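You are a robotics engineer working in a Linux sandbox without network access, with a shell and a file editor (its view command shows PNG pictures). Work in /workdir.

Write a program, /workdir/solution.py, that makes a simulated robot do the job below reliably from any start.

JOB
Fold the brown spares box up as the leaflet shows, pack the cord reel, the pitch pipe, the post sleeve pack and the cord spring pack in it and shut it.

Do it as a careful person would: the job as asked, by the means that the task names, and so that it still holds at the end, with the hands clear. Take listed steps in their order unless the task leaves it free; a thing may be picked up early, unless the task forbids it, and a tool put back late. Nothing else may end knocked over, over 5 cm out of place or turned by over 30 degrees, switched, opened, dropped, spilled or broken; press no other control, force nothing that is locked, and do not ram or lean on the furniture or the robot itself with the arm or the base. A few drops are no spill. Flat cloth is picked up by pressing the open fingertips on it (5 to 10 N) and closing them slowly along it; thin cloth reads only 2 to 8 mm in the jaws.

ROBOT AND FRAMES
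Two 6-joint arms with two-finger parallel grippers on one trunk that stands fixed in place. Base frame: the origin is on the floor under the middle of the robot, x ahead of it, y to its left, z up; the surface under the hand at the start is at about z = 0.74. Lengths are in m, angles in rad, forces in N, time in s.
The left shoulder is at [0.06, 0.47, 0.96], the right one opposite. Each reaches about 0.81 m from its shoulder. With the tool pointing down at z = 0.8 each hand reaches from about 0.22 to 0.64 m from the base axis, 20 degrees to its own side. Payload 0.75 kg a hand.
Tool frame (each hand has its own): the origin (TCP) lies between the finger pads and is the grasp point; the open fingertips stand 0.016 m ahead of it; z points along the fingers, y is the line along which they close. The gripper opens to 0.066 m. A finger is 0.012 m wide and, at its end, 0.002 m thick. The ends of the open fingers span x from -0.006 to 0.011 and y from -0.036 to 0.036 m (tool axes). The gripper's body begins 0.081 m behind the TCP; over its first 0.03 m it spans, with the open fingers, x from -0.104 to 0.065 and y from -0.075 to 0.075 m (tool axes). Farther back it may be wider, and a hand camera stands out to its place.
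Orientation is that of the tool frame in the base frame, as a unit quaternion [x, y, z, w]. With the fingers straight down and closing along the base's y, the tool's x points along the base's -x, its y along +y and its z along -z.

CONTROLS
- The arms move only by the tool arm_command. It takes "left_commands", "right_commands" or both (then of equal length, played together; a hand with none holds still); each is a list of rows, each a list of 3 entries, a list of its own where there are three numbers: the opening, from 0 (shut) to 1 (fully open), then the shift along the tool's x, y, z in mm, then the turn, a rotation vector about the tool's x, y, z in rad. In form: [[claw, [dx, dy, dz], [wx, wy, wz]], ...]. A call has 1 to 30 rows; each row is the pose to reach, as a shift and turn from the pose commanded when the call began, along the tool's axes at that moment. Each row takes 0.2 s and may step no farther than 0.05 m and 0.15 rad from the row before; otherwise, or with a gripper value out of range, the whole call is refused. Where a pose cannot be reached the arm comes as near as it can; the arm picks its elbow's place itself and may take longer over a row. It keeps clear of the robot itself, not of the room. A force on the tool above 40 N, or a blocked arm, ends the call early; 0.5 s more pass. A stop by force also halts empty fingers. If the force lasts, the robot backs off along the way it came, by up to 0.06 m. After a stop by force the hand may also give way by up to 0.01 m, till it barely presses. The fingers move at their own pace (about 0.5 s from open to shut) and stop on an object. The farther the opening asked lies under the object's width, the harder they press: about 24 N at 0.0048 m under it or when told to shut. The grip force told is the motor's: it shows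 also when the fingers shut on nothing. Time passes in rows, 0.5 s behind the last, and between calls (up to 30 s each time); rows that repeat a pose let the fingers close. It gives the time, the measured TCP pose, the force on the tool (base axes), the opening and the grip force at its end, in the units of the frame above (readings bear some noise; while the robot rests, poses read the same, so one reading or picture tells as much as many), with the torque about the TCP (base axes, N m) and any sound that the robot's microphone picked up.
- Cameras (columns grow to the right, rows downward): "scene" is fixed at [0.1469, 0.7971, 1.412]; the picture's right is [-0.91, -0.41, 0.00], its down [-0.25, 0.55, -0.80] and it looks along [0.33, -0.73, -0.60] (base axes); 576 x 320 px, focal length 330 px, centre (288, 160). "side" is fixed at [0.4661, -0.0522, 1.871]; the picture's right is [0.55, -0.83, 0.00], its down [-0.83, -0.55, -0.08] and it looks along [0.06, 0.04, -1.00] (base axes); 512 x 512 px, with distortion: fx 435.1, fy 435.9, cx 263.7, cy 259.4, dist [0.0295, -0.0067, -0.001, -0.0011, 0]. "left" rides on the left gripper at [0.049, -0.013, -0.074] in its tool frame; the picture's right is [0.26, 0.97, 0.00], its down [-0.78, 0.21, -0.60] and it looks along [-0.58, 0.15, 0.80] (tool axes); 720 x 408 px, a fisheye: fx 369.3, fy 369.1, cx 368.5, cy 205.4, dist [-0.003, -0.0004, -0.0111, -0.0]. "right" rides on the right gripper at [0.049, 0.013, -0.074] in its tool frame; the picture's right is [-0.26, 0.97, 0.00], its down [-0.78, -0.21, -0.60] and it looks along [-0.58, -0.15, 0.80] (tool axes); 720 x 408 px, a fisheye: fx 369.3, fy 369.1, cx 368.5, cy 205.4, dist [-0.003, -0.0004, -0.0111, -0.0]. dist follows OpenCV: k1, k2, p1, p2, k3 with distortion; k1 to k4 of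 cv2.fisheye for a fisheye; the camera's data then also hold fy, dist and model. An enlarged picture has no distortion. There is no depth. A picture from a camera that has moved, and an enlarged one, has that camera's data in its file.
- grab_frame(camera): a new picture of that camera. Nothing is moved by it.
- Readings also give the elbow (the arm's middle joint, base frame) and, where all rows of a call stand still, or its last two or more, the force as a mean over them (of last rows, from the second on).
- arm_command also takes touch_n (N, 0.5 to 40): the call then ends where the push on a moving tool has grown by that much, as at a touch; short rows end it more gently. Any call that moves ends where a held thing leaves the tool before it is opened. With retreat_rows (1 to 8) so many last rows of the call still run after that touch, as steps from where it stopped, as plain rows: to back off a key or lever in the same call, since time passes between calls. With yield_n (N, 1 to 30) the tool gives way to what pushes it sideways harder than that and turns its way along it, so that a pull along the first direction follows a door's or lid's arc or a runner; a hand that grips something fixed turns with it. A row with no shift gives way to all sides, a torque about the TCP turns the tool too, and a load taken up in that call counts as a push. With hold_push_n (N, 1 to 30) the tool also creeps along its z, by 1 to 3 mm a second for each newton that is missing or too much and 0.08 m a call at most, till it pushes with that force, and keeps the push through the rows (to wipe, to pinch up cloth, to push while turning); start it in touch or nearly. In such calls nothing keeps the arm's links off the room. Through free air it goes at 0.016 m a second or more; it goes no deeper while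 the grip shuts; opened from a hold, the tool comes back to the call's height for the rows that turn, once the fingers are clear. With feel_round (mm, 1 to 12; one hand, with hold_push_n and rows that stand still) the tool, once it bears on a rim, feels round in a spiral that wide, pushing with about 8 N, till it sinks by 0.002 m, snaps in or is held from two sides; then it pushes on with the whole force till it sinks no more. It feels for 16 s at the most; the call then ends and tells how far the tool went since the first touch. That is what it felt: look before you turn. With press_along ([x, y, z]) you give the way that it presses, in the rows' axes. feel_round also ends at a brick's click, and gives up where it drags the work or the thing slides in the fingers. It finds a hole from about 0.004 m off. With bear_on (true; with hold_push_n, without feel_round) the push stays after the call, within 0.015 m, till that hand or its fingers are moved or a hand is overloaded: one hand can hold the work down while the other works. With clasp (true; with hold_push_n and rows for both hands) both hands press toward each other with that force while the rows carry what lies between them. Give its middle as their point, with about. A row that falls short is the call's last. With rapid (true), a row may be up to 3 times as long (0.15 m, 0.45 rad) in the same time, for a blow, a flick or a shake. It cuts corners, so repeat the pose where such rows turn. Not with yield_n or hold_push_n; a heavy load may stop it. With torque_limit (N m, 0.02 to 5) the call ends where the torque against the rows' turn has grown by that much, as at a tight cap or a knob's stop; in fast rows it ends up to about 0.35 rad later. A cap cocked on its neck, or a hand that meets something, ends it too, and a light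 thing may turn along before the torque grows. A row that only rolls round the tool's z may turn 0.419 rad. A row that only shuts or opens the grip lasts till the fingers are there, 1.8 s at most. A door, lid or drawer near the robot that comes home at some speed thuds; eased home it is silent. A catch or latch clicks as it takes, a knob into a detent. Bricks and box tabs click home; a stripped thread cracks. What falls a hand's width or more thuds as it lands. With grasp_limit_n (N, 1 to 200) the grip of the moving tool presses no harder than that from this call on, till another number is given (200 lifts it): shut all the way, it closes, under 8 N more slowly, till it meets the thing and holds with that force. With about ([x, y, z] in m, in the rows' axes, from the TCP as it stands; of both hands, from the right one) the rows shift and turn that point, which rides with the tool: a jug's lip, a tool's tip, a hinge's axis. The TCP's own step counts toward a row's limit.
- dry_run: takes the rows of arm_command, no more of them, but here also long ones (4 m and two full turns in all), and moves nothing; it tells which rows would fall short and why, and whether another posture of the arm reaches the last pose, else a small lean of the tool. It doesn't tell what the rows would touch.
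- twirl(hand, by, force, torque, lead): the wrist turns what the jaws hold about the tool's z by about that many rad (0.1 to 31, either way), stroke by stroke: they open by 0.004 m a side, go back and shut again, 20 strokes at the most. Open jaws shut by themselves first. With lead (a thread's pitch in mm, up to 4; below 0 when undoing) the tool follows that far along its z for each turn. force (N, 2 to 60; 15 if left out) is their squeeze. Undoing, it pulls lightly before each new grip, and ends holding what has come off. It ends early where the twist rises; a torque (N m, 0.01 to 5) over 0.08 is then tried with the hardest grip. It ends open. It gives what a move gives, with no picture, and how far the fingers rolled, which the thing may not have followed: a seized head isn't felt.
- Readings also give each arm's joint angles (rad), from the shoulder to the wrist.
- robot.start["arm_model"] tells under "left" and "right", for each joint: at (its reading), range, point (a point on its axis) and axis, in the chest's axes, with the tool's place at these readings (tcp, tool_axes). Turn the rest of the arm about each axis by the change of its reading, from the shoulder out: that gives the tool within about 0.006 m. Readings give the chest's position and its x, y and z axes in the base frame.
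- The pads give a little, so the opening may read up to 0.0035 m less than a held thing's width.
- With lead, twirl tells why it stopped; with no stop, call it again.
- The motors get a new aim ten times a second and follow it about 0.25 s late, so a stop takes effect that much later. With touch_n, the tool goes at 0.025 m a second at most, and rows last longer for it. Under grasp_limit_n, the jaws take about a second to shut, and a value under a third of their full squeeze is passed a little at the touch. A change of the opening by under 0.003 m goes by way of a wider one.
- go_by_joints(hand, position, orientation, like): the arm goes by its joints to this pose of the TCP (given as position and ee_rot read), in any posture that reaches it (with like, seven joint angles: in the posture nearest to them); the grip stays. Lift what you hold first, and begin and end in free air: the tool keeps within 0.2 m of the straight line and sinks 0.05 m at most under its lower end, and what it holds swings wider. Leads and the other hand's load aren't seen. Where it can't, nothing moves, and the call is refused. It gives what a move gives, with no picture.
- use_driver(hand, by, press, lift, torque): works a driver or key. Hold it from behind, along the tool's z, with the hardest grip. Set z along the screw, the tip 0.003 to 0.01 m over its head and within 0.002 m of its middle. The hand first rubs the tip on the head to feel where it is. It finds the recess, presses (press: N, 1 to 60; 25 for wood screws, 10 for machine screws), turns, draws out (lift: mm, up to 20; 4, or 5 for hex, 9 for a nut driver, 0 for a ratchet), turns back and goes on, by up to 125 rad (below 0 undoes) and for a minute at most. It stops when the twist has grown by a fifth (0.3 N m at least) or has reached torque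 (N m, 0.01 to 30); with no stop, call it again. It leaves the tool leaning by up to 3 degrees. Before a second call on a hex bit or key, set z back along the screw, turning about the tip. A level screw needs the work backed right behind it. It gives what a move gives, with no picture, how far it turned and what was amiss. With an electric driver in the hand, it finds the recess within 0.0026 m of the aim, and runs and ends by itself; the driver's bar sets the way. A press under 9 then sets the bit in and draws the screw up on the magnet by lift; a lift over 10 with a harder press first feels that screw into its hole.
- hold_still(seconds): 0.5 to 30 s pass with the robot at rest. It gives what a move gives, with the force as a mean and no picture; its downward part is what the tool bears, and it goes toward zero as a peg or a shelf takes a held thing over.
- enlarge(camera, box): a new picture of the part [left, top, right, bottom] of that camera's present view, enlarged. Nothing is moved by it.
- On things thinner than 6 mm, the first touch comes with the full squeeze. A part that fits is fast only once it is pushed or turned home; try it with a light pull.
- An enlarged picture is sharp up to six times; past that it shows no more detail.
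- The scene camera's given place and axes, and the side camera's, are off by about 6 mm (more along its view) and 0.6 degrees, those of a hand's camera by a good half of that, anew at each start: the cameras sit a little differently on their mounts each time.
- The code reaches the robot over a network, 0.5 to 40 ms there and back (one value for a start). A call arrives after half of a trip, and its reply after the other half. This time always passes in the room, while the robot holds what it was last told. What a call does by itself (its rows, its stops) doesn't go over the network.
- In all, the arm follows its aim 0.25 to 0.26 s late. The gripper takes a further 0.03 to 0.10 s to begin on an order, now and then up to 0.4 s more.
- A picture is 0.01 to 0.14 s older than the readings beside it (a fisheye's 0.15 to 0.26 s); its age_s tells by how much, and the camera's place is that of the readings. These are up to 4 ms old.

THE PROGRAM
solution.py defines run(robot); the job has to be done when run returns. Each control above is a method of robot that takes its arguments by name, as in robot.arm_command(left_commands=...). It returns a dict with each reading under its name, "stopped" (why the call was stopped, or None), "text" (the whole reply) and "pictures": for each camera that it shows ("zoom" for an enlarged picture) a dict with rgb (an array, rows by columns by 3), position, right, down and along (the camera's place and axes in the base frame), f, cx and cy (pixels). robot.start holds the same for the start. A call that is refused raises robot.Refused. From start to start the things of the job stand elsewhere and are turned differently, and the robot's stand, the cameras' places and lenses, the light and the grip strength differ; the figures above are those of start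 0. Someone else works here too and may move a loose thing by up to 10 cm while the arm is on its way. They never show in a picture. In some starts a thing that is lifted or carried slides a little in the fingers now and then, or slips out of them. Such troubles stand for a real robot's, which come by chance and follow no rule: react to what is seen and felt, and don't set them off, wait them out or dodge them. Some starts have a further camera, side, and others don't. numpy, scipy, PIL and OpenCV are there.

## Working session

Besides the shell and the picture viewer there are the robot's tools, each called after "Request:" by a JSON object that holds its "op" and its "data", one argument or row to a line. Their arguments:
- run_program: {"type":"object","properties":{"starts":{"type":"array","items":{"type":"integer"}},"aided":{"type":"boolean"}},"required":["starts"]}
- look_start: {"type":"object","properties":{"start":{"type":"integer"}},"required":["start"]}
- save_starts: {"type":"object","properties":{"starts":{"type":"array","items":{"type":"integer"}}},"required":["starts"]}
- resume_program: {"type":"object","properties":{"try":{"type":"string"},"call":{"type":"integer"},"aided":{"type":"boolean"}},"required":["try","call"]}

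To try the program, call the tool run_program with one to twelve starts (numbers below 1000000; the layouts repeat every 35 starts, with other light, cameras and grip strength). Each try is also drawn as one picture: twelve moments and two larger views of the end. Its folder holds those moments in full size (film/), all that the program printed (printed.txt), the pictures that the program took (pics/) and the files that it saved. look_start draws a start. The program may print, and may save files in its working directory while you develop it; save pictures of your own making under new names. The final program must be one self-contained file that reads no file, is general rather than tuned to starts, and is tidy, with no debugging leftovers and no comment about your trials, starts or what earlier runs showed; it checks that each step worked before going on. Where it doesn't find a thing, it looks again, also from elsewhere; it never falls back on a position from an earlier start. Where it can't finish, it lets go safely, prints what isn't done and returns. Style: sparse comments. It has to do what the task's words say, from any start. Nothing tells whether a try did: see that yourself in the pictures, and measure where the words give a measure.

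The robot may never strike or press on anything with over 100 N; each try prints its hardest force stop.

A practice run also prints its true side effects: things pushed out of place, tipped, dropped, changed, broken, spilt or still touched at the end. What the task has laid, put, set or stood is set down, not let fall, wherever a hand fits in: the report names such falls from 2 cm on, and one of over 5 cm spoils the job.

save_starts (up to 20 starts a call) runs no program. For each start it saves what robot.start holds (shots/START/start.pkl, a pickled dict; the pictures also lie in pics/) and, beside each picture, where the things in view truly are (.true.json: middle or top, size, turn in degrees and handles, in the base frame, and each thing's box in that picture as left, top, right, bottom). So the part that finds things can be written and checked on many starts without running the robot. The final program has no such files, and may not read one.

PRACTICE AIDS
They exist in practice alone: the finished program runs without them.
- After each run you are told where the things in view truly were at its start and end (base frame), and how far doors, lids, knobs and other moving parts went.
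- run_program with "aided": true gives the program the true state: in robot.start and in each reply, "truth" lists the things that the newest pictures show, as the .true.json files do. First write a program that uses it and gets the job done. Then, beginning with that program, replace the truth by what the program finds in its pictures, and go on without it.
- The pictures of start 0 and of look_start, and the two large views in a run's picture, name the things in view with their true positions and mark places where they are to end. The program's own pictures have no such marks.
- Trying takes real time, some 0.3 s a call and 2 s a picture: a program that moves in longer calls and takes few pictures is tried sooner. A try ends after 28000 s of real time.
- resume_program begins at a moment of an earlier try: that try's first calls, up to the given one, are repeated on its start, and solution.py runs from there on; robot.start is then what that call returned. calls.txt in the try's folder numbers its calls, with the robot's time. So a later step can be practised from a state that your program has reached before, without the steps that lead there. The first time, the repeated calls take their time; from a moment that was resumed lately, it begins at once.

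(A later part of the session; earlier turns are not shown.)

```bash
cd /workdir && cat src/a_base.py src/b_arm.py
```

```text
import cv2
import numpy as np
from scipy.ndimage import map_coordinates
from scipy.optimize import least_squares
from scipy.spatial.transform import Rotation

A = np.array
MM = 1e-3
TABLE = 0.74
CARD = 0.003
X, Y, Z = np.eye(3)
rad = np.radians


class Failed(Exception):
    pass


def unit(v):
    v = np.asarray(v, float)
    return v / np.linalg.norm(v)


def cross(a, b):
    return A([a[1] * b[2] - a[2] * b[1], a[2] * b[0] - a[0] * b[2], a[0] * b[1] - a[1] * b[0]])


def rot(v):
    return cv2.Rodrigues(np.asarray(v, float))[0]


def log_rot(R):
    return Rotation.from_matrix(R).as_rotvec()


def rot_y(a):
    c, s = np.cos(a), np.sin(a)
    return A([[c, 0, s], [0, 1, 0], [-s, 0, c]])


def rot_z(a):
    c, s = np.cos(a), np.sin(a)
    return A([[c, -s, 0], [s, c, 0], [0, 0, 1]])


def wrap(a):
    return (a + np.pi) % (2 * np.pi) - np.pi


def frame(z, y):
    z = unit(z)
    y = unit(np.asarray(y, float) - z * (z @ y))
    return np.column_stack([cross(y, z), y, z])


def leaning(heading, lean, roll=0.0):
    """Fingers lean towards a heading, from straight down (degrees)."""
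    return rot_z(rad(heading)) @ rot_y(-rad(lean)) @ np.diag([-1.0, 1, -1]) @ rot_z(rad(roll))


# ---------------------------------------------------------------- arms

UPPER, FORE, HAND, ELBOW_BEND = 0.3059, 0.3, 0.1997, 0.1974
TIP = A([0.003, 0.0, 0.016])
Q_LOW = A([-3.0, -1.75, 0.45, -2.6, 0.2, -2.95])
Q_HIGH = A([3.0, 1.19, 3.0, 2.6, 2.15, 2.95])
STIFFNESS = A([150.0, 200.0, 200.0, 40.0, 60.0, 20.0])
PLAY = A([[2.3, 13, 7, 2, 1.5, 3], [-2.3, -19.5, -7, -2, -4, -3]]) * 1e-3
FULL_OPEN = 0.066


class Arm:
    """Poses are those of the shut fingertips, corrected by the calibration."""

    def __init__(self, name):
        self.name = name
        self.side = 1 if name == 'left' else -1
        self.shoulder = A([0.06, 0.47 * self.side, 0.96])
        self.signs = A([-1, 1, 1, -1, 1, -1]) if name == 'left' else np.ones(6)
        self.errors = np.zeros(16)
        self.play = PLAY.copy()
        self.way = np.zeros(6)
        self.trim = np.zeros(6)
        self.force = np.zeros(3)

    def chain(self, q):
        base = rot_z(q[0])
        elbow = self.shoulder + base @ rot_y(q[1] + ELBOW_BEND)[:, 2] * UPPER
        fore = base @ rot_y(q[1] + q[2])
        wrist = elbow + fore[:, 2] * FORE
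        rolled = fore @ rot_z(q[3])
        R = rolled @ rot_y(q[4]) @ rot_z(q[5])
        points = [self.shoulder, self.shoulder, elbow, wrist, wrist, wrist]
        axes = [Z, base[:, 1], base[:, 1], fore[:, 2], rolled[:, 1], R[:, 2]]
        return wrist + R[:, 2] * HAND, R, points, axes

    def tip(self, q):
        p, R = self.chain(q)[:2]
        return p + R @ TIP, R

    def jacobian(self, q):
        p, R, points, axes = self.chain(q)
        p = p + R @ TIP
        return A([[*cross(a, p - o), *a] for o, a in zip(points, axes)]).T

    def solve(self, p, R):
        """Joints for a pose, with the wrist bent downward; None if there are none."""
        w = p - R @ (TIP + Z * HAND) - self.shoulder
        r = np.hypot(w[0], w[1])
        c = (r * r + w[2] ** 2 - UPPER ** 2 - FORE ** 2) / (2 * UPPER * FORE)
        if abs(c) > 1:
            return None
        bend = np.arccos(c)
        q0 = np.arctan2(w[1], w[0])
        q1 = np.arctan2(r, w[2]) - np.arctan2(FORE * np.sin(bend), UPPER + FORE * c) - ELBOW_BEND
        q2 = bend + ELBOW_BEND
        M = (rot_z(q0) @ rot_y(q1 + q2)).T @ R
        q = A([q0, q1, q2, np.arctan2(M[1, 2], M[0, 2]), np.arccos(min(M[2, 2], 1)), np.arctan2(M[2, 1], -M[2, 0])])
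        return q if np.all(q > Q_LOW) and np.all(q < Q_HIGH) else None

    def joints_at(self, p, R, near):
        q = near.copy()
        for _ in range(3):
            at, turn = self.tip(q)
            J = self.jacobian(q) * A([1, 1, 1, 0.2, 0.2, 0.2])[:, None]
            miss = np.r_[p - at, 0.2 * log_rot(R @ turn.T)]
            q += np.linalg.solve(J.T @ J + 1e-4 * np.eye(6), J.T @ miss)
        return q

    def load(self, q):
        _, R, points, axes = self.chain(q)
        elbow, wrist = points[2], points[3]
        masses = [(elbow, 0.8), ((elbow + wrist) / 2, 0.9), (wrist, 0.3), (wrist + R @ [-0.015, 0, 0.1], 0.7)]
        return A([sum(-9.81 * m * cross(at - points[j], Z) @ axes[j] for at, m in masses[first:])
                  for j, first in ((1, 0), (2, 1), (3, 3), (4, 3))]) - [7, 3.5, 0, 0]

    def offset(self, q, errors=None, load=None):
        errors = self.errors if errors is None else errors
        d = errors[:6].copy()
        d[1:5] += errors[6:10] * (self.load(q) if load is None else load)
        return d

    def read(self, reply):
        R = Rotation.from_quat(reply[self.name + '_ee_rot']).as_matrix()
        p = A(reply[self.name + '_position'])
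        self.told = p, R
        near = A(reply[self.name + '_joint angles'])[[0, 1, 3, 4, 5, 6]] * self.signs
        self.motors = self.joints_at(p + R @ TIP, R, near)
        self.width = reply[self.name + '_grip_width']
        self.felt = A(reply[self.name + '_contact_force'])

    @property
    def q(self):
        return self.motors + self.offset(self.motors)

    @property
    def pose(self):
        return self.tip(self.q)

    def rest_here(self):
        self.aim_q = self.q
        self.aim = self.pose
        self.force = np.zeros(3)

    def command_for(self, q, force):
        """Motor aim that brings the joints to q through friction, pressing with force."""
        step = q - self.aim_q
        self.way = np.clip(self.way + step / 0.002, -1, 1)
        self.aim_q = q
        lead = (self.play[0] + self.play[1]) / 2 + self.way * (self.play[0] - self.play[1]) / 2
        press = self.jacobian(q)[:3].T @ force / STIFFNESS
        return self.chain(q - self.offset(q) + lead + press + self.trim)[:2]


class Goal:
    def __init__(self, p=None, R=None, grip=None, force=None):
        self.p, self.R, self.grip, self.force = p, R, grip, force


class Rig:
    def __init__(self, robot):
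        self.robot = robot
        self.left, self.right = self.arms = Arm('left'), Arm('right')
        for arm in self.arms:
            arm.read(robot.start)
            arm.command = arm.told
            arm.grip = min(1.0, arm.width / FULL_OPEN)
            arm.rest_here()

    def other(self, arm):
        return self.left if arm is self.right else self.right

    def call(self, name, **arguments):
        reply = getattr(self.robot, name)(**arguments)
        if 'left_position' in reply:
            for arm in self.arms:
                arm.read(reply)
        return reply

    def rows(self, paths, speed):
        """Cuts the straight pieces between goals into rows of equal number for all arms."""
        now = {a: (*a.aim, a.grip, a.force, a.aim_q) for a in paths}
        rows = {a: [] for a in paths}
        for k in range(max(map(len, paths.values()))):
            ends, n = {}, 1
            for a, path in paths.items():
                g = path[k] if k < len(path) else Goal()
                given = (g.p, g.R, g.grip, g.force)
                p, R, grip, force = (old if new is None else new for old, new in zip(now[a], given))
                turn = log_rot(now[a][1].T @ R)
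                ends[a] = A(p, float), turn, grip, A(force, float)
                way = np.linalg.norm(p - now[a][0]) + np.linalg.norm(force - now[a][3]) * MM
                n = max(n, way / (0.2 * speed), np.linalg.norm(turn) / min(0.13, 1.6 * speed))
            n = int(np.ceil(n))
            for a in paths:
                p0, R0, _, f0, _ = now[a]
                p, turn, grip, force = ends[a]
                for s in np.arange(1, n + 1) / n:
                    at, R = p0 + (p - p0) * s, R0 @ rot(turn * s)
                    q = a.solve(at, R)
                    if q is None:
                        raise Failed(f'the {a.name} hand does not reach {at.round(3)}')
                    now[a] = (at, R, grip, f0 + (force - f0) * s, q)
                    rows[a].append(now[a])
        return rows

    def play(self, rows, **options):
        commands = {a: [] for a in rows}
        last = {a: a.command for a in rows}
        for k in range(len(next(iter(rows.values())))):
            new = {a: a.command_for(rows[a][k][4], rows[a][k][3]) for a in rows}
            turns = {a: log_rot(last[a][1].T @ new[a][1]) for a in rows}
            n = int(np.ceil(max(max(np.linalg.norm(new[a][0] - last[a][0]) / 0.049,
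                                    np.linalg.norm(turns[a]) / 0.148, 0.1) for a in rows)))
            for a in rows:
                for s in np.arange(1, n + 1) / n:
                    p = last[a][0] + (new[a][0] - last[a][0]) * s
                    commands[a].append((p, last[a][1] @ rot(turns[a] * s), rows[a][k][2]))
            last = new
        for a in rows:
            p, R, a.grip, a.force, _ = rows[a][-1]
            a.aim = p, R
        total = len(next(iter(commands.values())))
        size = int(np.ceil(total / np.ceil(total / 22)))
        for first in range(0, total, size):
            arguments = {}
            for a in rows:
                p0, R0 = a.command
                part = commands[a][first:first + size]
                arguments[a.name + '_commands'] = [
                    [float(grip), (R0.T @ (p - p0) / MM).tolist(), log_rot(R0.T @ R).tolist()] for p, R, grip in part]
                a.command = part[-1][:2]
            reply = self.call('arm_command', **arguments, **options)
            short = [a for a in rows if f'{a.name} hand out of reach' in reply['text']]
            for a in self.arms if reply['stopped'] else short:
                a.command = a.told
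                a.way[:] = 0
                a.rest_here()
            if reply['stopped'] or short:
                return reply['stopped'] or 'out of reach'
        return None

    def move(self, paths, speed=0.15, wait=0, **options):
        rows = self.rows(paths, speed)
        for a in rows:
            rows[a] += rows[a][-1:] * wait
        return self.play(rows, **options)

    def go(self, arm, p=None, R=None, grip=None, force=None, **options):
        return self.move({arm: [Goal(p, R, grip, force)]}, **options)

    def swing(self, goals, speed=0.3):
        """In free air: goes to the goals by the joints, which keeps the wrist from flipping."""
        ends = {a: a.solve(g.p, g.R) for a, g in goals.items()}
        for a, q in ends.items():
            if q is None:
                raise Failed(f'the {a.name} hand does not reach {goals[a].p.round(3)}')
        n = max(max(np.linalg.norm(goals[a].p - a.aim[0]) / (0.2 * speed), np.abs(q - a.aim_q).max() / 0.13, 1)
                for a, q in ends.items())
        n = int(np.ceil(n))
        rows = {}
        for a, q in ends.items():
            a.trim[:] = 0
            grip = a.grip if goals[a].grip is None else goals[a].grip
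            steps = [a.aim_q + (q - a.aim_q) * (k + 1) / n for k in range(n)]
            rows[a] = [(*a.tip(step), grip, np.zeros(3), step) for step in steps]
        return self.play(rows)

    def rise(self, *arms, height=0.1):
        low = [a for a in arms if a.aim[0][2] < TABLE + height - 0.01]
        if low:
            self.move({a: [Goal(force=np.zeros(3)), Goal(A([*a.aim[0][:2], TABLE + height]))] for a in low})

    def travel(self, goals, height=0.1):
        """Up, across and straight down to the goals."""
        self.rise(*goals, height=height)
        self.swing({a: Goal(A([*g.p[:2], max(g.p[2], TABLE + height)]), g.R, g.grip) for a, g in goals.items()})
        self.move({a: [Goal(g.p)] for a, g in goals.items()})

    def settle(self, *arms, within=0.0012):
        """In free air: takes out what friction has left between aim and pose."""
        for _ in range(3):
            off = [a for a in arms if np.linalg.norm(a.pose[0] - a.aim[0]) > within]
            if not off:
                break
            for a in off:
                miss = a.aim_q - a.q
                stuck = np.abs(miss) > 0.0012
                onward = stuck & (miss * a.way > 0)
                a.trim += np.where(onward, miss, 0) * 0.8
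                a.way = np.where(stuck, np.sign(miss), a.way)
            self.move({a: [Goal()] for a in off}, wait=1)

    def look(self, camera, box=None):
        if box is None:
            picture = self.call('grab_frame', camera=camera)['pictures'][camera]
        else:
            picture = self.call('enlarge', camera=camera, box=box)['pictures']['zoom']
        return View(picture, next((a for a in self.arms if a.name == camera), None), camera)
```

```bash
cd /workdir && cat src/e_fold.py && cat solution.py && cat dev/devlib.py && cat log.sh /tmp/k.py
```

```text
# ---------------------------------------------------------------- folding

class Box:
    """Box axes, in mm: x away from the robot, y towards the lid, z up from the table."""

    def __init__(self, pose):
        self.pose = A(pose, float)
        self.mirror = 1 if np.cos(pose[2]) > 0 else -1

    def along(self, x, y, z=0.0):
        return rot_z(self.pose[2]) @ [self.mirror * x, y, z]

    def at(self, x, y, z=0.0):
        return A([*self.pose[:2], TABLE]) + self.along(x, y, z) * MM

    def local(self, p):
        return (p - self.at(0, 0)) @ rot_z(self.pose[2]) * [self.mirror, 1, 1] / MM

    def leaning(self, heading, lean, roll=0.0):
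        way = self.along(np.cos(rad(heading)), np.sin(rad(heading)))
        return leaning(np.degrees(np.arctan2(way[1], way[0])), lean, roll * self.mirror)

    def moved_to(self, x, y, turn):
        """Its pose at x, with y counted towards the front wall and the far side turned that way by turn."""
        return Box([x, -self.mirror * y, (0 if self.mirror > 0 else np.pi) - self.mirror * rad(turn)])


def tip_extent(R, way):
    return 0.006 * abs(way @ R[:, 0]) + 0.002 * abs(way @ R[:, 1])


def standing(p, R):
    """Where the tip is when its lowest corner is at p."""
    return p + Z * tip_extent(R, Z)


def reaching(arm, points, least=0):
    """The most upright hand that reaches all the points."""
    way = np.mean(points, 0) - arm.shoulder
    for lean in range(least, 50, 5):
        R = leaning(np.degrees(np.arctan2(way[1], way[0])), lean)
        joints = [arm.solve(p + Z * up, R) for p in points for up in (0, 0.1)]
        if all(q is not None and q[2] > 0.7 for q in joints):
            return R
    raise Failed(f'the {arm.name} hand does not reach {points[0].round(3)}')


class Hook:
    """A hand whose fingers close across a crease. Places are those of the outer finger's pad, from the crease."""

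    def __init__(self, arm, crease, out, slant, lean, length):
        self.arm, self.crease, self.out, self.slant = arm, crease, out, slant
        self.roll = {}
        for self.sign in (1, -1):
            self.lean(lean)
            q = arm.solve(self.at(length, 0).p, self.R)
            self.roll[self.sign] = 9 if q is None else abs(q[5])
        self.sign = min(self.roll, key=self.roll.get)
        self.lean(lean)

    def lean(self, degrees):
        self.R = frame(-Z - self.out * np.tan(rad(degrees)) + self.slant, self.out * self.sign)

    def at(self, outward, up, opening=66, force=None):
        pad = standing(self.crease + (self.out * outward + Z * up) * MM, self.R)
        return Goal(pad - self.R[:, 1] * self.sign * opening * MM / 2, self.R, opening / 66, force)

    def measured(self):
        p, R = self.arm.pose
        pad = p + R[:, 1] * self.sign * self.arm.width / 2 - Z * tip_extent(R, Z) - self.crease
        return pad @ self.out / MM, pad[2] / MM


class Folder:
    def __init__(self, rig, box):
        self.rig, self.box = rig, box
        self.front, self.back = (rig.right, rig.left) if box.mirror > 0 else (rig.left, rig.right)

    def press(self, spots, force):
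        """Sets shut fingertips on the card."""
        self.rig.move({a: [Goal(standing(p, a.aim[1])), Goal(force=-Z * force)] for a, p in spots.items()},
                      speed=0.05, wait=1)

    def drag(self, to, spots):
        box, rig = self.box, self.rig
        hands = dict(zip((self.front, self.back), spots))
        turns = {a: reaching(a, [box.at(*s, 3), to.at(*s, 3)], 10) for a, s in hands.items()}
        rig.travel({a: Goal(box.at(*s, 20), turns[a], 0) for a, s in hands.items()})
        self.press({a: box.at(*s, 3) for a, s in hands.items()}, 5)
        change = to.pose - box.pose
        change[2] = wrap(change[2])
        steps = [Box(box.pose + change * s) for s in np.linspace(0, 1, 5)[1:]]
        rig.move({a: [Goal(standing(b.at(*s, 3), turns[a])) for b in steps] for a, s in hands.items()}, speed=0.06)
        rig.rise(*hands)
        self.box = to

    def hold(self, arm, spot, heading, lean):
        """The goal above the spot where a hand will hold the card down."""
        self.holder, self.spot = arm, self.box.at(*spot, 3)
        return {arm: Goal(self.spot + Z * 0.015, self.box.leaning(heading, lean), 0)}

    def bear(self, force=10, against=0):
        return [Goal(standing(self.spot, self.holder.aim[1]), force=against - Z * force)]

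    def tilt(self, side, degrees):
        """Holds one side down and lifts the blank by the other, so that the first one's crease takes a set."""
        box, rig = self.box, self.rig
        arm, end = (self.front, -1) if side < 0 else (self.back, 1)
        hook = Hook(arm, box.at(side * 96.5, 0), box.along(-side, 0), box.along(0, -end * (0.4 - side * 0.05)), 10, 240)
        out, push = hook.out, 7
        rig.travel({arm: hook.at(252, 20), **self.hold(rig.other(arm), (side * 132, 0), end * 90, 35)})
        rig.settle(*rig.arms)
        rig.move({arm: [hook.at(252, 0), Goal(force=-Z * 2)], self.holder: self.bear(0) + self.bear(13)}, speed=0.05, wait=1)
        rig.move({arm: [hook.at(243.8, 0), Goal(force=-out * push - Z * 2)],
                  self.holder: self.bear(13) + self.bear(13, out * push / 2)}, speed=0.03, wait=1)

        def arc(angles):
            return [hook.at(243.8 * np.cos(a), 243.8 * np.sin(a), force=Z - (out * np.cos(a) + Z * np.sin(a)) * push) for a in rad(angles)]

        rig.move({arm: arc([3, degrees / 2, degrees])}, speed=0.04, wait=15)
        self.note('tilted', arm)
        rig.move({arm: arc([degrees / 2, 5])}, speed=0.06)
        rig.move({self.holder: [Goal(force=0 * Z), Goal(self.spot + Z * 0.03)], arm: [Goal(force=0 * Z), hook.at(256, 20)]}, speed=0.06)
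        rig.rise(*rig.arms)

    def fold_flat(self, arm, hinge, out, length, slant, holding, top=175, seconds=0):
        """Hooks a panel that stands a little off the table and lays it over, while the other hand holds the card down."""
        box, rig = self.box, self.rig
        hook = Hook(arm, box.at(*hinge), box.along(*out), box.along(*slant), 10, length)
        rig.travel({arm: hook.at(length + 7, 20), **holding})
        rig.settle(*rig.arms)

        def behind(angle, r, force):
            c, s = np.cos(rad(angle)), np.sin(rad(angle))
            return hook.at(r * c + 1.5 * s, r * s + 1.5 - 1.5 * c, force=force * (Z * c - hook.out * s))

        push = -hook.out * 7
        rig.move({arm: [hook.at(length + 7, 0), Goal(force=-Z * 2)], self.holder: self.bear(0) + self.bear(13)}, speed=0.05, wait=1)
        rig.move({arm: [hook.at(length - 1, 0), Goal(force=push - Z * 2)], self.holder: self.bear(13) + self.bear(13, -push / 2)}, speed=0.03)
        self.note('pushed', arm)
        path = [hook.at(length * np.cos(rad(a)) - 1, length * np.sin(rad(a)) - low, force=push + Z) for a, low in ((20, 5), (35, 7), (50, 10))]
        rig.move({arm: path}, speed=0.04)
        self.note('50', arm)
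        path = [behind(angle, length - 14, 4) for angle in [*range(70, top, 15), top]]
        rig.move({arm: path[:3]}, speed=0.06)
        self.note('100', arm)
        rig.move({arm: path[3:], self.holder: self.bear(10)}, speed=0.08, wait=int(seconds * 5))
        self.note('top', arm, None)
        rig.move({arm: [behind(angle, length - 10, 0) for angle in (150, 125, 100, 75)]}, speed=0.15)
        rig.rise(*rig.arms)

    def fold_ear(self, side, end, holding, gap=20, seconds=0):
        """Turns an ear round its corner and pinches it towards its wall."""
        box, rig = self.box, self.rig
        arm = self.back if end > 0 else self.front
        hook = Hook(arm, box.at(side * 96.5, end * 83.3), box.along(side, 0), box.along(0, -end * 0.8), 0, 0)

        def goal(outer, beyond, opening):
            g = hook.at(outer, 18, opening)
            g.p += box.along(0, end * beyond) * MM
            return g

        rig.travel({arm: goal(20, 44, 0), **holding})
        rig.move({self.holder: self.bear(0) + self.bear(7)}, speed=0.05)
        rig.move({arm: [goal(-8, 42, 0), goal(-20, 34, 0)]}, speed=0.06)
        self.note('30', arm)
        rig.move({arm: [goal(8, 22, 44), goal(8, 0, 44)]}, speed=0.06)
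        self.note('95', arm)
        rig.move({arm: [goal(6, -15, 38), goal(4, -28, 30), goal(2, -36, gap)]}, speed=0.05, wait=int(seconds * 5) + 1)
        self.note('pinch', arm)
        rig.move({arm: [goal(5, -25, 36), goal(8, 0, 44), goal(8, 28, 44)]}, speed=0.1)
        rig.rise(arm)

    def roll_front(self, holding):
        box, rig, arm = self.box, self.rig, self.front
        hinge, out = box.at(0, -86.6), box.along(0, -1)
        hook = Hook(arm, hinge, out, 0 * Z, 15, 107)
        rig.travel({arm: hook.at(114, 15), **holding})
        rig.settle(*rig.arms)
        self.lift_edge(hook, 106.7, 8, 45)
        rig.move({arm: [hook.at(125, 70, 0)]})
        hook.lean(48)
        rig.move({arm: [hook.at(125, 30, 0), hook.at(115, 2, 0)]})
        rig.move({arm: [hook.at(90, 2, 0), hook.at(65, 6, 0), hook.at(42, 12, 0)]}, speed=0.06)
        self.note('under', arm, pic=True)
        rig.move({arm: [hook.at(38 * np.cos(a) + 4, 38 * np.sin(a) - 2, 0, force=4 * (Z * np.cos(a) - out * np.sin(a))) for a in rad([35, 55, 75, 90])]}, speed=0.05)
        self.note('up', arm, pic=True)
        for lean, opening, z in ((48, 20, 35), (48, 44, 35), (35, 44, 35), (20, 44, 34), (5, 44, 31), (0, 34, 26), (0, 24, 20), (0, 16, 17), (0, 5, 17)):
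            hook.lean(lean)
            rig.move({arm: [hook.at(1.5, z, opening, force=-out * (3 if lean else 0))]}, speed=0.05, wait=1)
            self.note((lean, opening), arm, pic=lean in (35, 5) or opening in (24, 5))
        rig.move({arm: [hook.at(8, 17, 25)]}, speed=0.05, wait=1)
        rig.rise(*rig.arms)
import sys; sys.path.insert(0,'/workdir/dev')
from devlib import *
def trial(f,arm,slant,lean,push,speed,down=2):
    box,rig=f.box,f.rig
    hook=Hook(arm,box.at(96.5,0),box.along(-1,0),box.along(0,-slant),lean,240); out=hook.out; at=hook.at
    rig.move({arm:[at(251,15,force=0*Z),at(251,0),Goal(force=-Z*down)]},speed=0.05)
    rig.move({arm:[at(243.8,0),Goal(force=-out*push-Z*down)],f.holder:f.bear(13)+f.bear(13,out*push/2)},speed=0.03,wait=1)
    o0,u0=hook.measured(); y0=box.local(arm.pose[0])[1]
    rig.move({arm:[at(243.5,12,force=Z-out*push)]},speed=speed,wait=1)
    o1,u1=hook.measured(); y1=box.local(arm.pose[0])[1]
    rig.move({arm:[at(242,30,force=Z-out*push)]},speed=0.04,wait=1)
    o2,u2=hook.measured(); y2=box.local(arm.pose[0])[1]
    print(f'sl{slant} ln{lean} N{push} v{speed} d{down}: o {o0:.1f} {o1:.1f} {o2:.1f} u {u0:.1f} {u1:.1f} {u2:.1f} y {y0:.1f} {y1:.1f} {y2:.1f}',end=' '); state(rig,'','side')
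    rig.move({arm:[at(243.5,10),at(252,15,force=0*Z)],f.holder:f.bear(13)},speed=0.06)
    f.box=Box([*rig.robot.truth['brown spares box']['centre'][:2],rad(rig.robot.truth['brown spares box']['yaw'])]) if rig.robot.truth else f.box
def prog(f):
    rig=f.rig; arm=f.back; box=f.box
    hook=Hook(arm,box.at(96.5,0),box.along(-1,0),box.along(0,-0.35),10,240)
    rig.travel({arm:hook.at(252,20),**f.hold(f.front,(132,0),90,35)}); rig.settle(*rig.arms)
    rig.move({f.holder:f.bear(0)+f.bear(13)},speed=0.05)
    for push in (3,5,7):
        for v in (0.01,0.05): trial(f,arm,0.35,10,push,v)
    for lean in (0,12):
        for v in (0.01,0.05): trial(f,arm,0.35,lean,5,v)
    watch(rig)
def run(robot):
    quiet(); rig,ex_=restore(robot,'/workdir/runs/021_start5/a.pkl')
    f=Folder(rig,Box(ex_['box'])); prog(f)
import glob,sys,pickle,time,os
exec(''.join(open(f).read() for f in sorted(glob.glob('/workdir/src/*.py'))))
np.set_printoptions(precision=4,suppress=True,linewidth=170)
class Spy:
    """wraps the robot: counts calls, keeps the truth"""
    def __init__(s,robot,n=0): s.r=robot; s.start=robot.start; s.Refused=robot.Refused; s.n=n; s.truth={}; s.fresh=set(); s.note(robot.start)
    def note(s,r):
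        if r.get('truth'): s.fresh=set()
        for t in r.get('truth') or []:
            k=t['name'].replace('brown spares box ',''); s.truth[k]=t; s.fresh.add(k)
        for l in r.get('text','').split('\n'):
            if not(l.startswith(('left','right','clock','chest','taken','stops so far')) and 'short' not in l or 'times; it has' in l): print('   >>',s.n,l[:250])
        if 'clock' in r: s.clock=r['clock']
    def __getattr__(s,name):
        def f(**k):
            s.n+=1; r=getattr(s.r,name)(**k); s.note(r); return r
        return f
SHORT={'right side':'RS','left side':'LS','right front ear':'RFE','left front ear':'LFE','right back ear':'RBE','left back ear':'LBE','front wall':'FW','wall top':'WT','inner wall':'IW','back wall':'BW','lid':'LID','lid flap':'FL','right lid wing':'RW','left lid wing':'LW'}
def true_pose(rig):
    T=rig.robot.truth; t=T['brown spares box']; yaw=rad(t['yaw'])
    ks=[k for k in('lid flap','lid','back wall','front wall') if k in rig.robot.fresh and abs(T[k]['pivot'][2]-0.7415)<0.002]
    if ks:
        k=ks[0]; d=(A(T[k]['pivot'])-t['centre'])*(-1 if k=='front wall' else 1); y2=np.arctan2(d[1],d[0])-np.pi/2
        if abs(wrap(y2-yaw))<rad(0.8): yaw+=np.clip(wrap(y2-yaw),-rad(0.5),rad(0.5))
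    return A([*t['centre'][:2],yaw])
def state(rig,tag='',cam='scene'):
    if cam: rig.call('grab_frame',camera=cam)
    T=rig.robot.truth
    if not T: return
    t=T['brown spares box']
    print(f'[{rig.robot.n}] {tag} |',' '.join(f"{s}={T[k]['now']:.1f}" for k,s in SHORT.items() if k in rig.robot.fresh and (abs(T[k]["now"])>=0.5 or k.endswith("side"))),'| box',t['centre'],t['yaw'],t['tilt'])
def show(rig,a,tag='',box=None):
    p,R=a.pose; e=p-a.aim[0]; o=p*1000; F=a.felt
    if box is not None: B=rot_z(box[2]); o=(p-[box[0],box[1],TABLE])@B*1000; e=e@B; F=F@B
    print(f'  {tag} {a.name} p',o.round(1),'err',(e*1000).round(1),'deg',np.degrees(log_rot(R@a.aim[1].T)).round(1),'F',F.round(0),'w %.1f'%(a.width*1000))
def save(rig,name,**extra):
    r=rig.robot; rig.robot=None; rp=getattr(rig,'reply',None); rig.reply=None
    pickle.dump((rig,r.n,r.truth,extra),open(name+'.pkl','wb')); rig.robot=r; rig.reply=rp; print('saved',name,'at call',r.n)
def restore(robot,path):
    rig,n,truth,extra=pickle.load(open(path,'rb')); rig.robot=Spy(robot,n); rig.robot.truth={**truth,**rig.robot.truth}; return rig,extra
def quiet(): sys.stdout=open('log.txt','w',buffering=1)
def zoom(rig,p,size=0.3,cam='side'):
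    d=rig.cams[cam]; v=View(d,None,cam); uv=v.project(A(p)); r=size/2*d['f']/np.linalg.norm(A(p)-v.p)
    h,w=d['rgb'].shape[:2]
    return rig.look(cam,[int(max(0,uv[0]-r)),int(max(0,uv[1]-r)),int(min(w,uv[0]+r)),int(min(h,uv[1]+r))])
def quick_cal(rig,pose):
    views=[]
    for dx,dy,z,head,lean,roll in((0.33,0.16,0.95,0,0,0),(0.30,0.17,0.88,-40,25,20),(0.42,0.20,0.92,-90,5,0),(0.45,0.2,0.86,-100,30,-25),(0.40,0.17,0.93,-30,10,100),(0.36,0.15,0.84,-30,0,-20)):
        rig.move({a:[Goal(A([dx,dy*a.side+pose[1]*0.3,z]),leaning(head*a.side,lean,roll*a.side),1)] for a in rig.arms},wait=2)
        views+=[rig.look(a.name) for a in rig.arms]
    views+=[rig.look(c) for c in rig.cams]
    t=time.time(); out=calibrate(rig,views,pose); print('cal',out,pose,time.time()-t)
    for a in rig.arms: print((a.errors*1000).round(1))
    return out[0]
def begin(robot):
    quiet(); rig=Rig(Spy(robot)); rig.cams={c:p for c,p in robot.start['pictures'].items() if c in('scene','side')}
    return rig
def _note(self,tag,arm,cam='side',pic=False):
    box=self.box; p=box.local(arm.pose[0]); e=p-box.local(arm.aim[0])
    print(f'  {tag}: p',p.round(1),'err',e.round(1),'F',(box.local(box.at(0,0)+arm.felt*MM)).round(0),'w %.1f'%(arm.width*1000),end=' ')
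    if pic: zoom(self.rig,arm.pose[0],0.3,'scene')
    state(self.rig,'',cam)
Folder.note=_note
def _sync(self,cam='side'):
    state(self.rig,'sync',cam); self.box=Box(true_pose(self.rig))
Folder.sync=_sync

def _grid(x,y,z,step=14):
    ax=[np.linspace(a,b,max(2,int(np.ceil((b-a)/step))+1)) for a,b in(x,y,z)]
    P=np.stack(np.meshgrid(*ax,indexing='ij'),-1); m=np.ones(P.shape[:3],bool); m[1:-1,1:-1,1:-1]=False
    return P[m]*MM
BODY=np.vstack([_grid((-25,22),(-75,75),(-130,-97)),_grid((-107,-55),(-22,22),(-145,-105)),_grid((-55,-25),(-15,15),(-150,-120)),_grid((27,62),(-30,30),(-125,-88)),_grid((-28,25),(-30,30),(-235,-130),20)])
def hand_cloud(arm,q,grip):
    p,R=arm.tip(q); o=grip*33; F=[]
    for d in(0,12,25,40,55,75,97):
        w=6+min(d,60)*0.3; t=2+min(d,75)*0.38
        for s in(-1,1):
            for x in(-w,0,w):
                F+=[(x,s*(o+d*0.08),-d),(x,s*(o+t),-d)]
    P=np.vstack([A(F)*MM,BODY])@R.T+p
    pts=arm.chain(q)[2]; e,w=pts[2],pts[3]; ax=unit(w-e); u=unit(cross(ax,Z)); v=cross(ax,u)
    fore=A([e+(w-e)*s+0.035*(u*np.cos(a)+v*np.sin(a)) for s in np.linspace(0,1.08,12) for a in np.arange(6)*np.pi/3])
    return np.vstack([P,fore])
from scipy.spatial import cKDTree
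_play=Rig.play
def _watched(self,rows,**k):
    w=self.__dict__.setdefault('watch',{})
    for i in range(len(next(iter(rows.values())))):
        C={a:hand_cloud(a,rows[a][i][4],rows[a][i][2]) if a in rows else hand_cloud(a,a.aim_q,a.grip) for a in self.arms}
        d=cKDTree(C[self.left]).query(C[self.right],distance_upper_bound=0.1)[0].min()
        P=np.vstack(list(C.values()))
        plat=np.hypot(np.maximum(P[:,0]-0.18,0),np.maximum(P[:,2]-0.833,0)).min()
        foot=(P[:,0]-(P[:,2]-TABLE)*0.45)[np.abs(P[:,1])<0.4].max(initial=0)
        low=min(c[84:,2].min() for c in C.values())-TABLE
        for key,val in(('hands',d),('plat',plat),('-foot',-foot),('body z',low),('elbow',min(rows[a][i][4][2] for a in rows)/1e3*100),('q4',min(rows[a][i][4][4] for a in rows)/10)):
            w[key]=min(w.get(key,9),val)
    return _play(self,rows,**k)
if 'WATCH' not in os.environ or os.environ['WATCH']=='1': Rig.play=_watched
def watch(rig,tag=''):
    print('  watch',tag,{k:round(float(v)*1000) for k,v in rig.__dict__.get('watch',{}).items()}); rig.watch={}
class Fake:
    Refused=RuntimeError
    def __init__(s):
        s.arms={n:Arm(n) for n in('left','right')}; s.cmd={}; s.g={}; s.truth={}; s.n=0; s.t=0
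        for n,a in s.arms.items():
            R=leaning(-30*a.side,0); s.cmd[n]=(A([0.33,0.25*a.side,0.9]),R); s.g[n]=1
        s.start=s.reply()
    def reply(s):
        r={'stopped':None,'text':''}
        for n,a in s.arms.items():
            p,R=s.cmd[n]; q=a.solve(p+R@TIP,R)
            if q is None: q=s.__dict__[n]
            s.__dict__[n]=q; j=np.insert(q*a.signs,2,0)
            r.update({n+'_position':p,n+'_ee_rot':Rotation.from_matrix(R).as_quat(),n+'_joint angles':j,n+'_grip_width':s.g[n]*0.066,n+'_contact_force':[0,0,0]})
        return r
    def arm_command(s,**k):
        s.n+=1
        for n in s.arms:
            if n+'_commands' in k:
                rows=k[n+'_commands']; g,d,w=rows[-1]; p,R=s.cmd[n]; s.cmd[n]=(p+R@A(d)*MM,R@rot(w)); s.g[n]=g
        s.t+=0.5+0.2*len(rows)
        return s.reply()
    def hold_still(s,seconds): s.t+=seconds; return s.reply()
def fake(x=0.39,y=0.10,turn=0):
    rig=Rig(Fake()); rig.settle=lambda *a,**k:None
    f=Folder(rig,Box([0,0,np.pi]).moved_to(x,y,turn)); f.note=lambda *a,**k:None; f.sync=lambda *a,**k:None
    return rig,f
def closeup(rig,cam,p,px=60):
    v=rig.look(cam) if cam not in rig.__dict__.setdefault('_v',{}) else rig._v[cam]
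    rig._v[cam]=v; arm=v.arm
    v.motors,v.load=arm.motors.copy(),arm.load(arm.motors); v.place(None)
    u,w=v.project(A(p)); return rig.look(cam,[int(max(0,u-px)),int(max(0,w-px*0.6)),int(min(720,u+px)),int(min(408,w+px*0.6))])
d=/workdir/runs/$(ls -t /workdir/runs | head -1); echo $d; cat $d/log.txt | cut -c1-${1:-220}
import sys; sys.path.insert(0,'/workdir/dev'); sys.path.insert(0,'/workdir')
import solution; from solution import *
solution.state=solution.show=solution.closeup=lambda *a:None; Hook.measured=lambda s:(200,50)
rig,f=fake(*eval(sys.argv[1]) if len(sys.argv)>1 else (0.409,0.082)); prog(f)
```

```bash
cd /workdir && cat src/c_view.py
```

```text
# ---------------------------------------------------------------- cameras

class View:
    def __init__(self, picture, arm, name):
        self.name, self.arm, self.data = name, arm, picture
        self.rgb = picture['rgb']
        u, _, vt = np.linalg.svd(np.column_stack([picture['right'], picture['down'], picture['along']]))
        self.told = A(picture['position'], float), u @ vt
        self.mount_error = np.zeros(6)
        if arm is not None:
            self.motors, self.load = arm.motors.copy(), arm.load(arm.motors)
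            p, R = arm.chain(self.motors)[:2]
            self.mount = R.T @ (self.told[0] - p), R.T @ self.told[1]
        self.place(None)
        image = cv2.GaussianBlur(self.rgb.astype(np.float32), (0, 0), 0.6)
        self.red, self.bright = image[..., 0], image.max(2)
        self.warm = np.log((image[..., 0] + 3) / (image[..., 1] + 3))

    def pose_with(self, errors):
        if self.arm is None:
            errors = self.mount_error if errors is None else errors
            return self.told[0] + errors[:3], rot(errors[3:]) @ self.told[1]
        errors = self.arm.errors if errors is None else errors
        p, R = self.arm.chain(self.motors + self.arm.offset(self.motors, errors, self.load))[:2]
        return p + R @ (self.mount[0] + errors[10:13]), R @ rot(errors[13:16]) @ self.mount[1]

    def place(self, errors):
        self.p, self.R = self.pose_with(errors)

    def project(self, points, pose=None):
        p, R = (self.p, self.R) if pose is None else pose
        v = (points - p) @ R
        x, y, z = v[..., 0], v[..., 1], v[..., 2]
        d, model = self.data, self.data.get('model')
        if model == 'fisheye':
            r = np.hypot(x, y) + 1e-12
            t = np.minimum(np.arctan2(r, z), 1.35)
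            k = d['dist']
            scale = t * (1 + t ** 2 * (k[0] + t ** 2 * (k[1] + t ** 2 * (k[2] + t ** 2 * k[3])))) / r
            x, y = x * scale, y * scale
        else:
            z = np.maximum(z, 1e-3)
            x, y = np.clip(x / z, -3, 3), np.clip(y / z, -3, 3)
            if model == 'radial':
                k1, k2, p1, p2, k3 = d['dist']
                r2 = np.minimum(x * x + y * y, 2.5)
                scale = 1 + r2 * (k1 + r2 * (k2 + r2 * k3))
                x, y = (x * scale + 2 * p1 * x * y + p2 * (r2 + 2 * x * x),
                        y * scale + p1 * (r2 + 2 * y * y) + 2 * p2 * x * y)
        return np.stack([d['f'] * x + d['cx'], d.get('fy', d['f']) * y + d['cy']], -1)

    @staticmethod
    def sample(image, uv):
        return map_coordinates(image, [uv[..., 1], uv[..., 0]], order=1, cval=np.nan)


HALF_OUTLINE = [(0, -193.3), (35.8, -193.3), (37.9, -196.1), (68.8, -196.1), (70.8, -193.3), (90.7, -193.3),
                (93.6, -137.8), (97.8, -137.8), (99.7, -142.3), (135.4, -142.3), (145.3, -122.3), (145.3, -83.4),
                (147.3, -83.4), (147.3, 83.4), (145.3, 83.4), (145.3, 121.5), (135.4, 141.2), (99.7, 141.2),
                (96.2, 137.8), (92, 138.5), (92.3, 144), (100.1, 145.2), (109, 151.2), (117.2, 160.5),
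                (126.1, 173.9), (134.5, 190.6), (134.5, 276.5), (92, 293.3), (92, 300.3), (86.6, 300.3),
                (75, 342.5), (0, 342.5)]
OUTLINE = A(HALF_OUTLINE + [(-x, y) for x, y in HALF_OUTLINE[::-1]]) * MM


def outline_samples(step=0.006):
    points, normals = [], []
    for a, b in zip(OUTLINE[:-1], OUTLINE[1:]):
        length = np.linalg.norm(b - a)
        n = int(length / step + 0.5) if length > 0.009 else 0
        for k in range(n):
            points.append([*(a + (b - a) * (k + 0.5) / n), CARD])
            normals.append([(b - a)[1] / length, -(b - a)[0] / length, 0])
    return A(points), A(normals)


def placed(pose, points):
    """Box axes to base frame; pose is x, y and yaw."""
    return np.asarray(points) @ rot_z(pose[2]).T + [pose[0], pose[1], TABLE]


def find_outline(view, points, normals, reach):
    """Searches across the expected outline for the step from card to table."""
    uv = view.project(points)
    along = view.project(points + np.cross(Z, normals) * MM) - uv
    n = along[:, ::-1] * [1, -1] / (np.linalg.norm(along, axis=1)[:, None] + 1e-9)
    n *= np.sign(np.sum(n * (view.project(points + normals * MM) - uv), 1))[:, None]
    s = np.arange(-reach - 8, reach + 8.1, 0.5)
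    line = uv[:, None] + n[:, None] * s[None, :, None]
    warm, bright, red = (view.sample(image, line) for image in (view.warm, view.bright, view.red))
    k = np.arange(16, len(s) - 16)
    likely = (warm[:, k - 6] > 0.05) & (warm[:, k + 14] < warm[:, k - 6] - 0.25) & (warm[:, k + 14] < -0.05)
    likely &= (bright[:, k - 6] > 60) & (bright[:, k + 14] > 0.3 * bright[:, k - 6])
    score = np.nan_to_num(red[:, k - 2] - red[:, k + 2])
    best = (score * likely).argmax(1)
    i = np.flatnonzero(((score * likely).max(1) > 12) & (best > 0) & (best < len(k) - 1))
    a, b, c = (score[i, best[i] + d] for d in (-1, 0, 1))
    shift = s[k][best[i]] + np.clip(0.25 * (a - c) / (a - 2 * b + c - 1e-9), -0.5, 0.5)
    return i, uv[i] + n[i] * shift[:, None], n[i]


def gauss_newton(residuals, x, spread, scale, rounds=4):
    """Robust fit; spread is the standard deviation of a zero-mean prior on x."""
    for _ in range(rounds):
        r = residuals(x)
        J = np.column_stack([(residuals(x + d) - r) / 1e-5 for d in np.eye(len(x)) * 1e-5])
        w = 1 / (1 + (r / scale) ** 2) / scale ** 2
        H = J.T @ (J * w[:, None]) + np.diag(1 / spread ** 2)
        x = x - np.linalg.solve(H, J.T @ (w * r) + x / spread ** 2)
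    return x, H


ARM_SPREAD = A([0.015] * 3 + [0.03] * 3 + [0.002, 0.003, 0.005, 0.005] + [0.003] * 3 + [0.007] * 3)
MOUNT_SPREAD = A([0.008] * 3 + [0.01] * 3)


def calibrate(rig, views, pose):
    """Fits the blank's place and the errors of joints and cameras to the outline in all views."""
    points, normals = outline_samples()
    names = sorted({v.name for v in views})
    by_hand = {v.name: v.arm is not None for v in views}
    spread = np.concatenate([[0.05, 0.05, 0.2]] + [ARM_SPREAD if by_hand[n] else MOUNT_SPREAD for n in names])
    ends = np.cumsum([3] + [16 if by_hand[n] else 6 for n in names])
    part = {n: slice(a, b) for n, a, b in zip(names, ends, ends[1:])}
    x = np.zeros(len(spread))
    for reach in (40, 30, 20, 12, 6, 4):
        at = pose + x[:3]
        found = []
        for v in views:
            v.place(x[part[v.name]])
            found.append(find_outline(v, placed(at, points), normals @ rot_z(at[2]).T,
                                      reach if v.arm else max(4, reach // 3)))

        def residuals(x):
            world = placed(pose + x[:3], points)
            return np.concatenate([np.sum((v.project(world[i], v.pose_with(x[part[v.name]])) - uv) * n, 1)
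                                   for v, (i, uv, n) in zip(views, found)])
        x = gauss_newton(residuals, x, spread, max(1.0, reach / 5), 2)[0]
    for arm in rig.arms:
        if arm.name in part:
            arm.errors = x[part[arm.name]].copy()
            arm.aim_q = arm.aim_q + arm.offset(arm.aim_q)
            arm.aim = arm.tip(arm.aim_q)
    rig.mount_errors = {n: x[part[n]] for n in names if not by_hand[n]}
    for v in views:
        v.place(x[part[v.name]])
    return pose + x[:3], np.median(np.abs(residuals(x))), [len(f[0]) for f in found]
```

View /workdir/start0/pics/000_side.png

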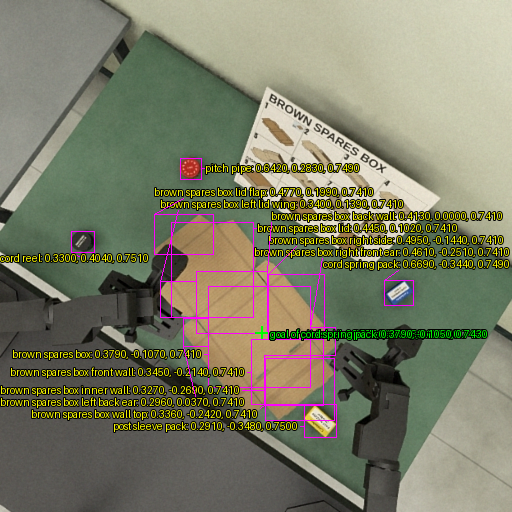

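```bash
cd /workdir && ls v | tail -50; ls runs; ls shots/5 shots/5/pics; cat runs/031_start5/log.txt | cut -c1-220
```

```text
cal.pkl
m.png
m2.png
o.png
p.png
003_start5
004_start5
005_start5
006_start5
007_start5
008_start3
008_start5
009_start5
010_start5
011_start5
012_start5
013_start5
014_start5
015_start5
016_start5
017_start5
018_start5
019_start5
020_start5
021_start5
022_start5
023_start5
024_start5
025_start5
026_start5
027_start5
028_start5
029_start5
030_start5
031_start5
shots/5:
pics
start.pkl

shots/5/pics:
000_left.json
000_left.png
000_left.true.json
000_right.json
000_right.png
000_right.true.json
000_scene.json
000_scene.png
000_scene.true.json
000_side.json
000_side.png
000_side.true.json
sl0.35 ln10 N3 v0.01 d2: o 245.5 235.4 233.4 u -0.7 10.9 29.1 y 0.7 2.6 3.1 [87]  | RS=0.1 LS=-0.1 | box [0.409, 0.082, 0.741] -178.0 0
sl0.35 ln10 N3 v0.05 d2: o 245.5 236.4 234.2 u -0.7 12.4 28.7 y 0.9 1.7 2.1 [93]  | RS=0.1 LS=-0.1 | box [0.409, 0.082, 0.741] -178.0 0
sl0.35 ln10 N5 v0.01 d2: o 245.2 244.4 242.9 u -0.7 9.2 28.3 y 0.6 -1.2 -2.1 [99]  | RS=1.5 LS=6.3 BW=2.0 | box [0.411, 0.084, 0.753] -178.0 7
sl0.35 ln10 N5 v0.05 d2: o 245.4 230.3 228.8 u -0.8 11.5 30.5 y 1.1 4.1 4.4 [105]  | RS=1.1 LS=-0.1 | box [0.41, 0.084, 0.741] -179.0 0
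sl0.35 ln10 N7 v0.01 d2: o 244.9 244.7 243.4 u -0.9 5.6 25.5 y 2.4 0.9 -0.1 [111]  | RS=1.2 LS=6.0 BW=1.9 | box [0.412, 0.085, 0.752] -179.0 6
sl0.35 ln10 N7 v0.05 d2: o 245.9 245.8 244.4 u -1.0 6.4 24.8 y 0.5 0.5 0.3 [117]  | RS=1.3 LS=5.9 BW=1.9 | box [0.412, 0.087, 0.752] -180.0 6
sl0.35 ln0 N5 v0.01 d2: o 246.4 228.9 226.5 u 1.7 10.0 30.6 y -2.6 2.5 1.0 [123]  | RS=0.7 LS=-0.1 | box [0.412, 0.088, 0.741] 180.0 0
sl0.35 ln0 N5 v0.05 d2: o 245.4 228.6 227.9 u 1.9 10.2 28.5 y -2.9 3.0 2.1 [129]  | RS=0.7 LS=-0.1 | box [0.412, 0.088, 0.741] 180.0 0
sl0.35 ln12 N5 v0.01 d2: o 245.6 245.3 243.7 u -0.9 7.2 25.5 y 2.2 1.9 -0.1 [135]  | RS=1.1 LS=5.9 BW=1.9 | box [0.413, 0.089, 0.752] 180.0 6
sl0.35 ln12 N5 v0.05 d2: o 245.7 245.7 244.5 u -0.8 3.7 24.0 y 1.5 1.2 0.6 [141]  | RS=1.1 LS=5.7 BW=1.8 | box [0.414, 0.091, 0.751] 179.0 6
  watch  {'hands': 21, 'plat': 14, '-foot': -580, 'body z': 43, 'elbow': 109, 'q4': 62}
```

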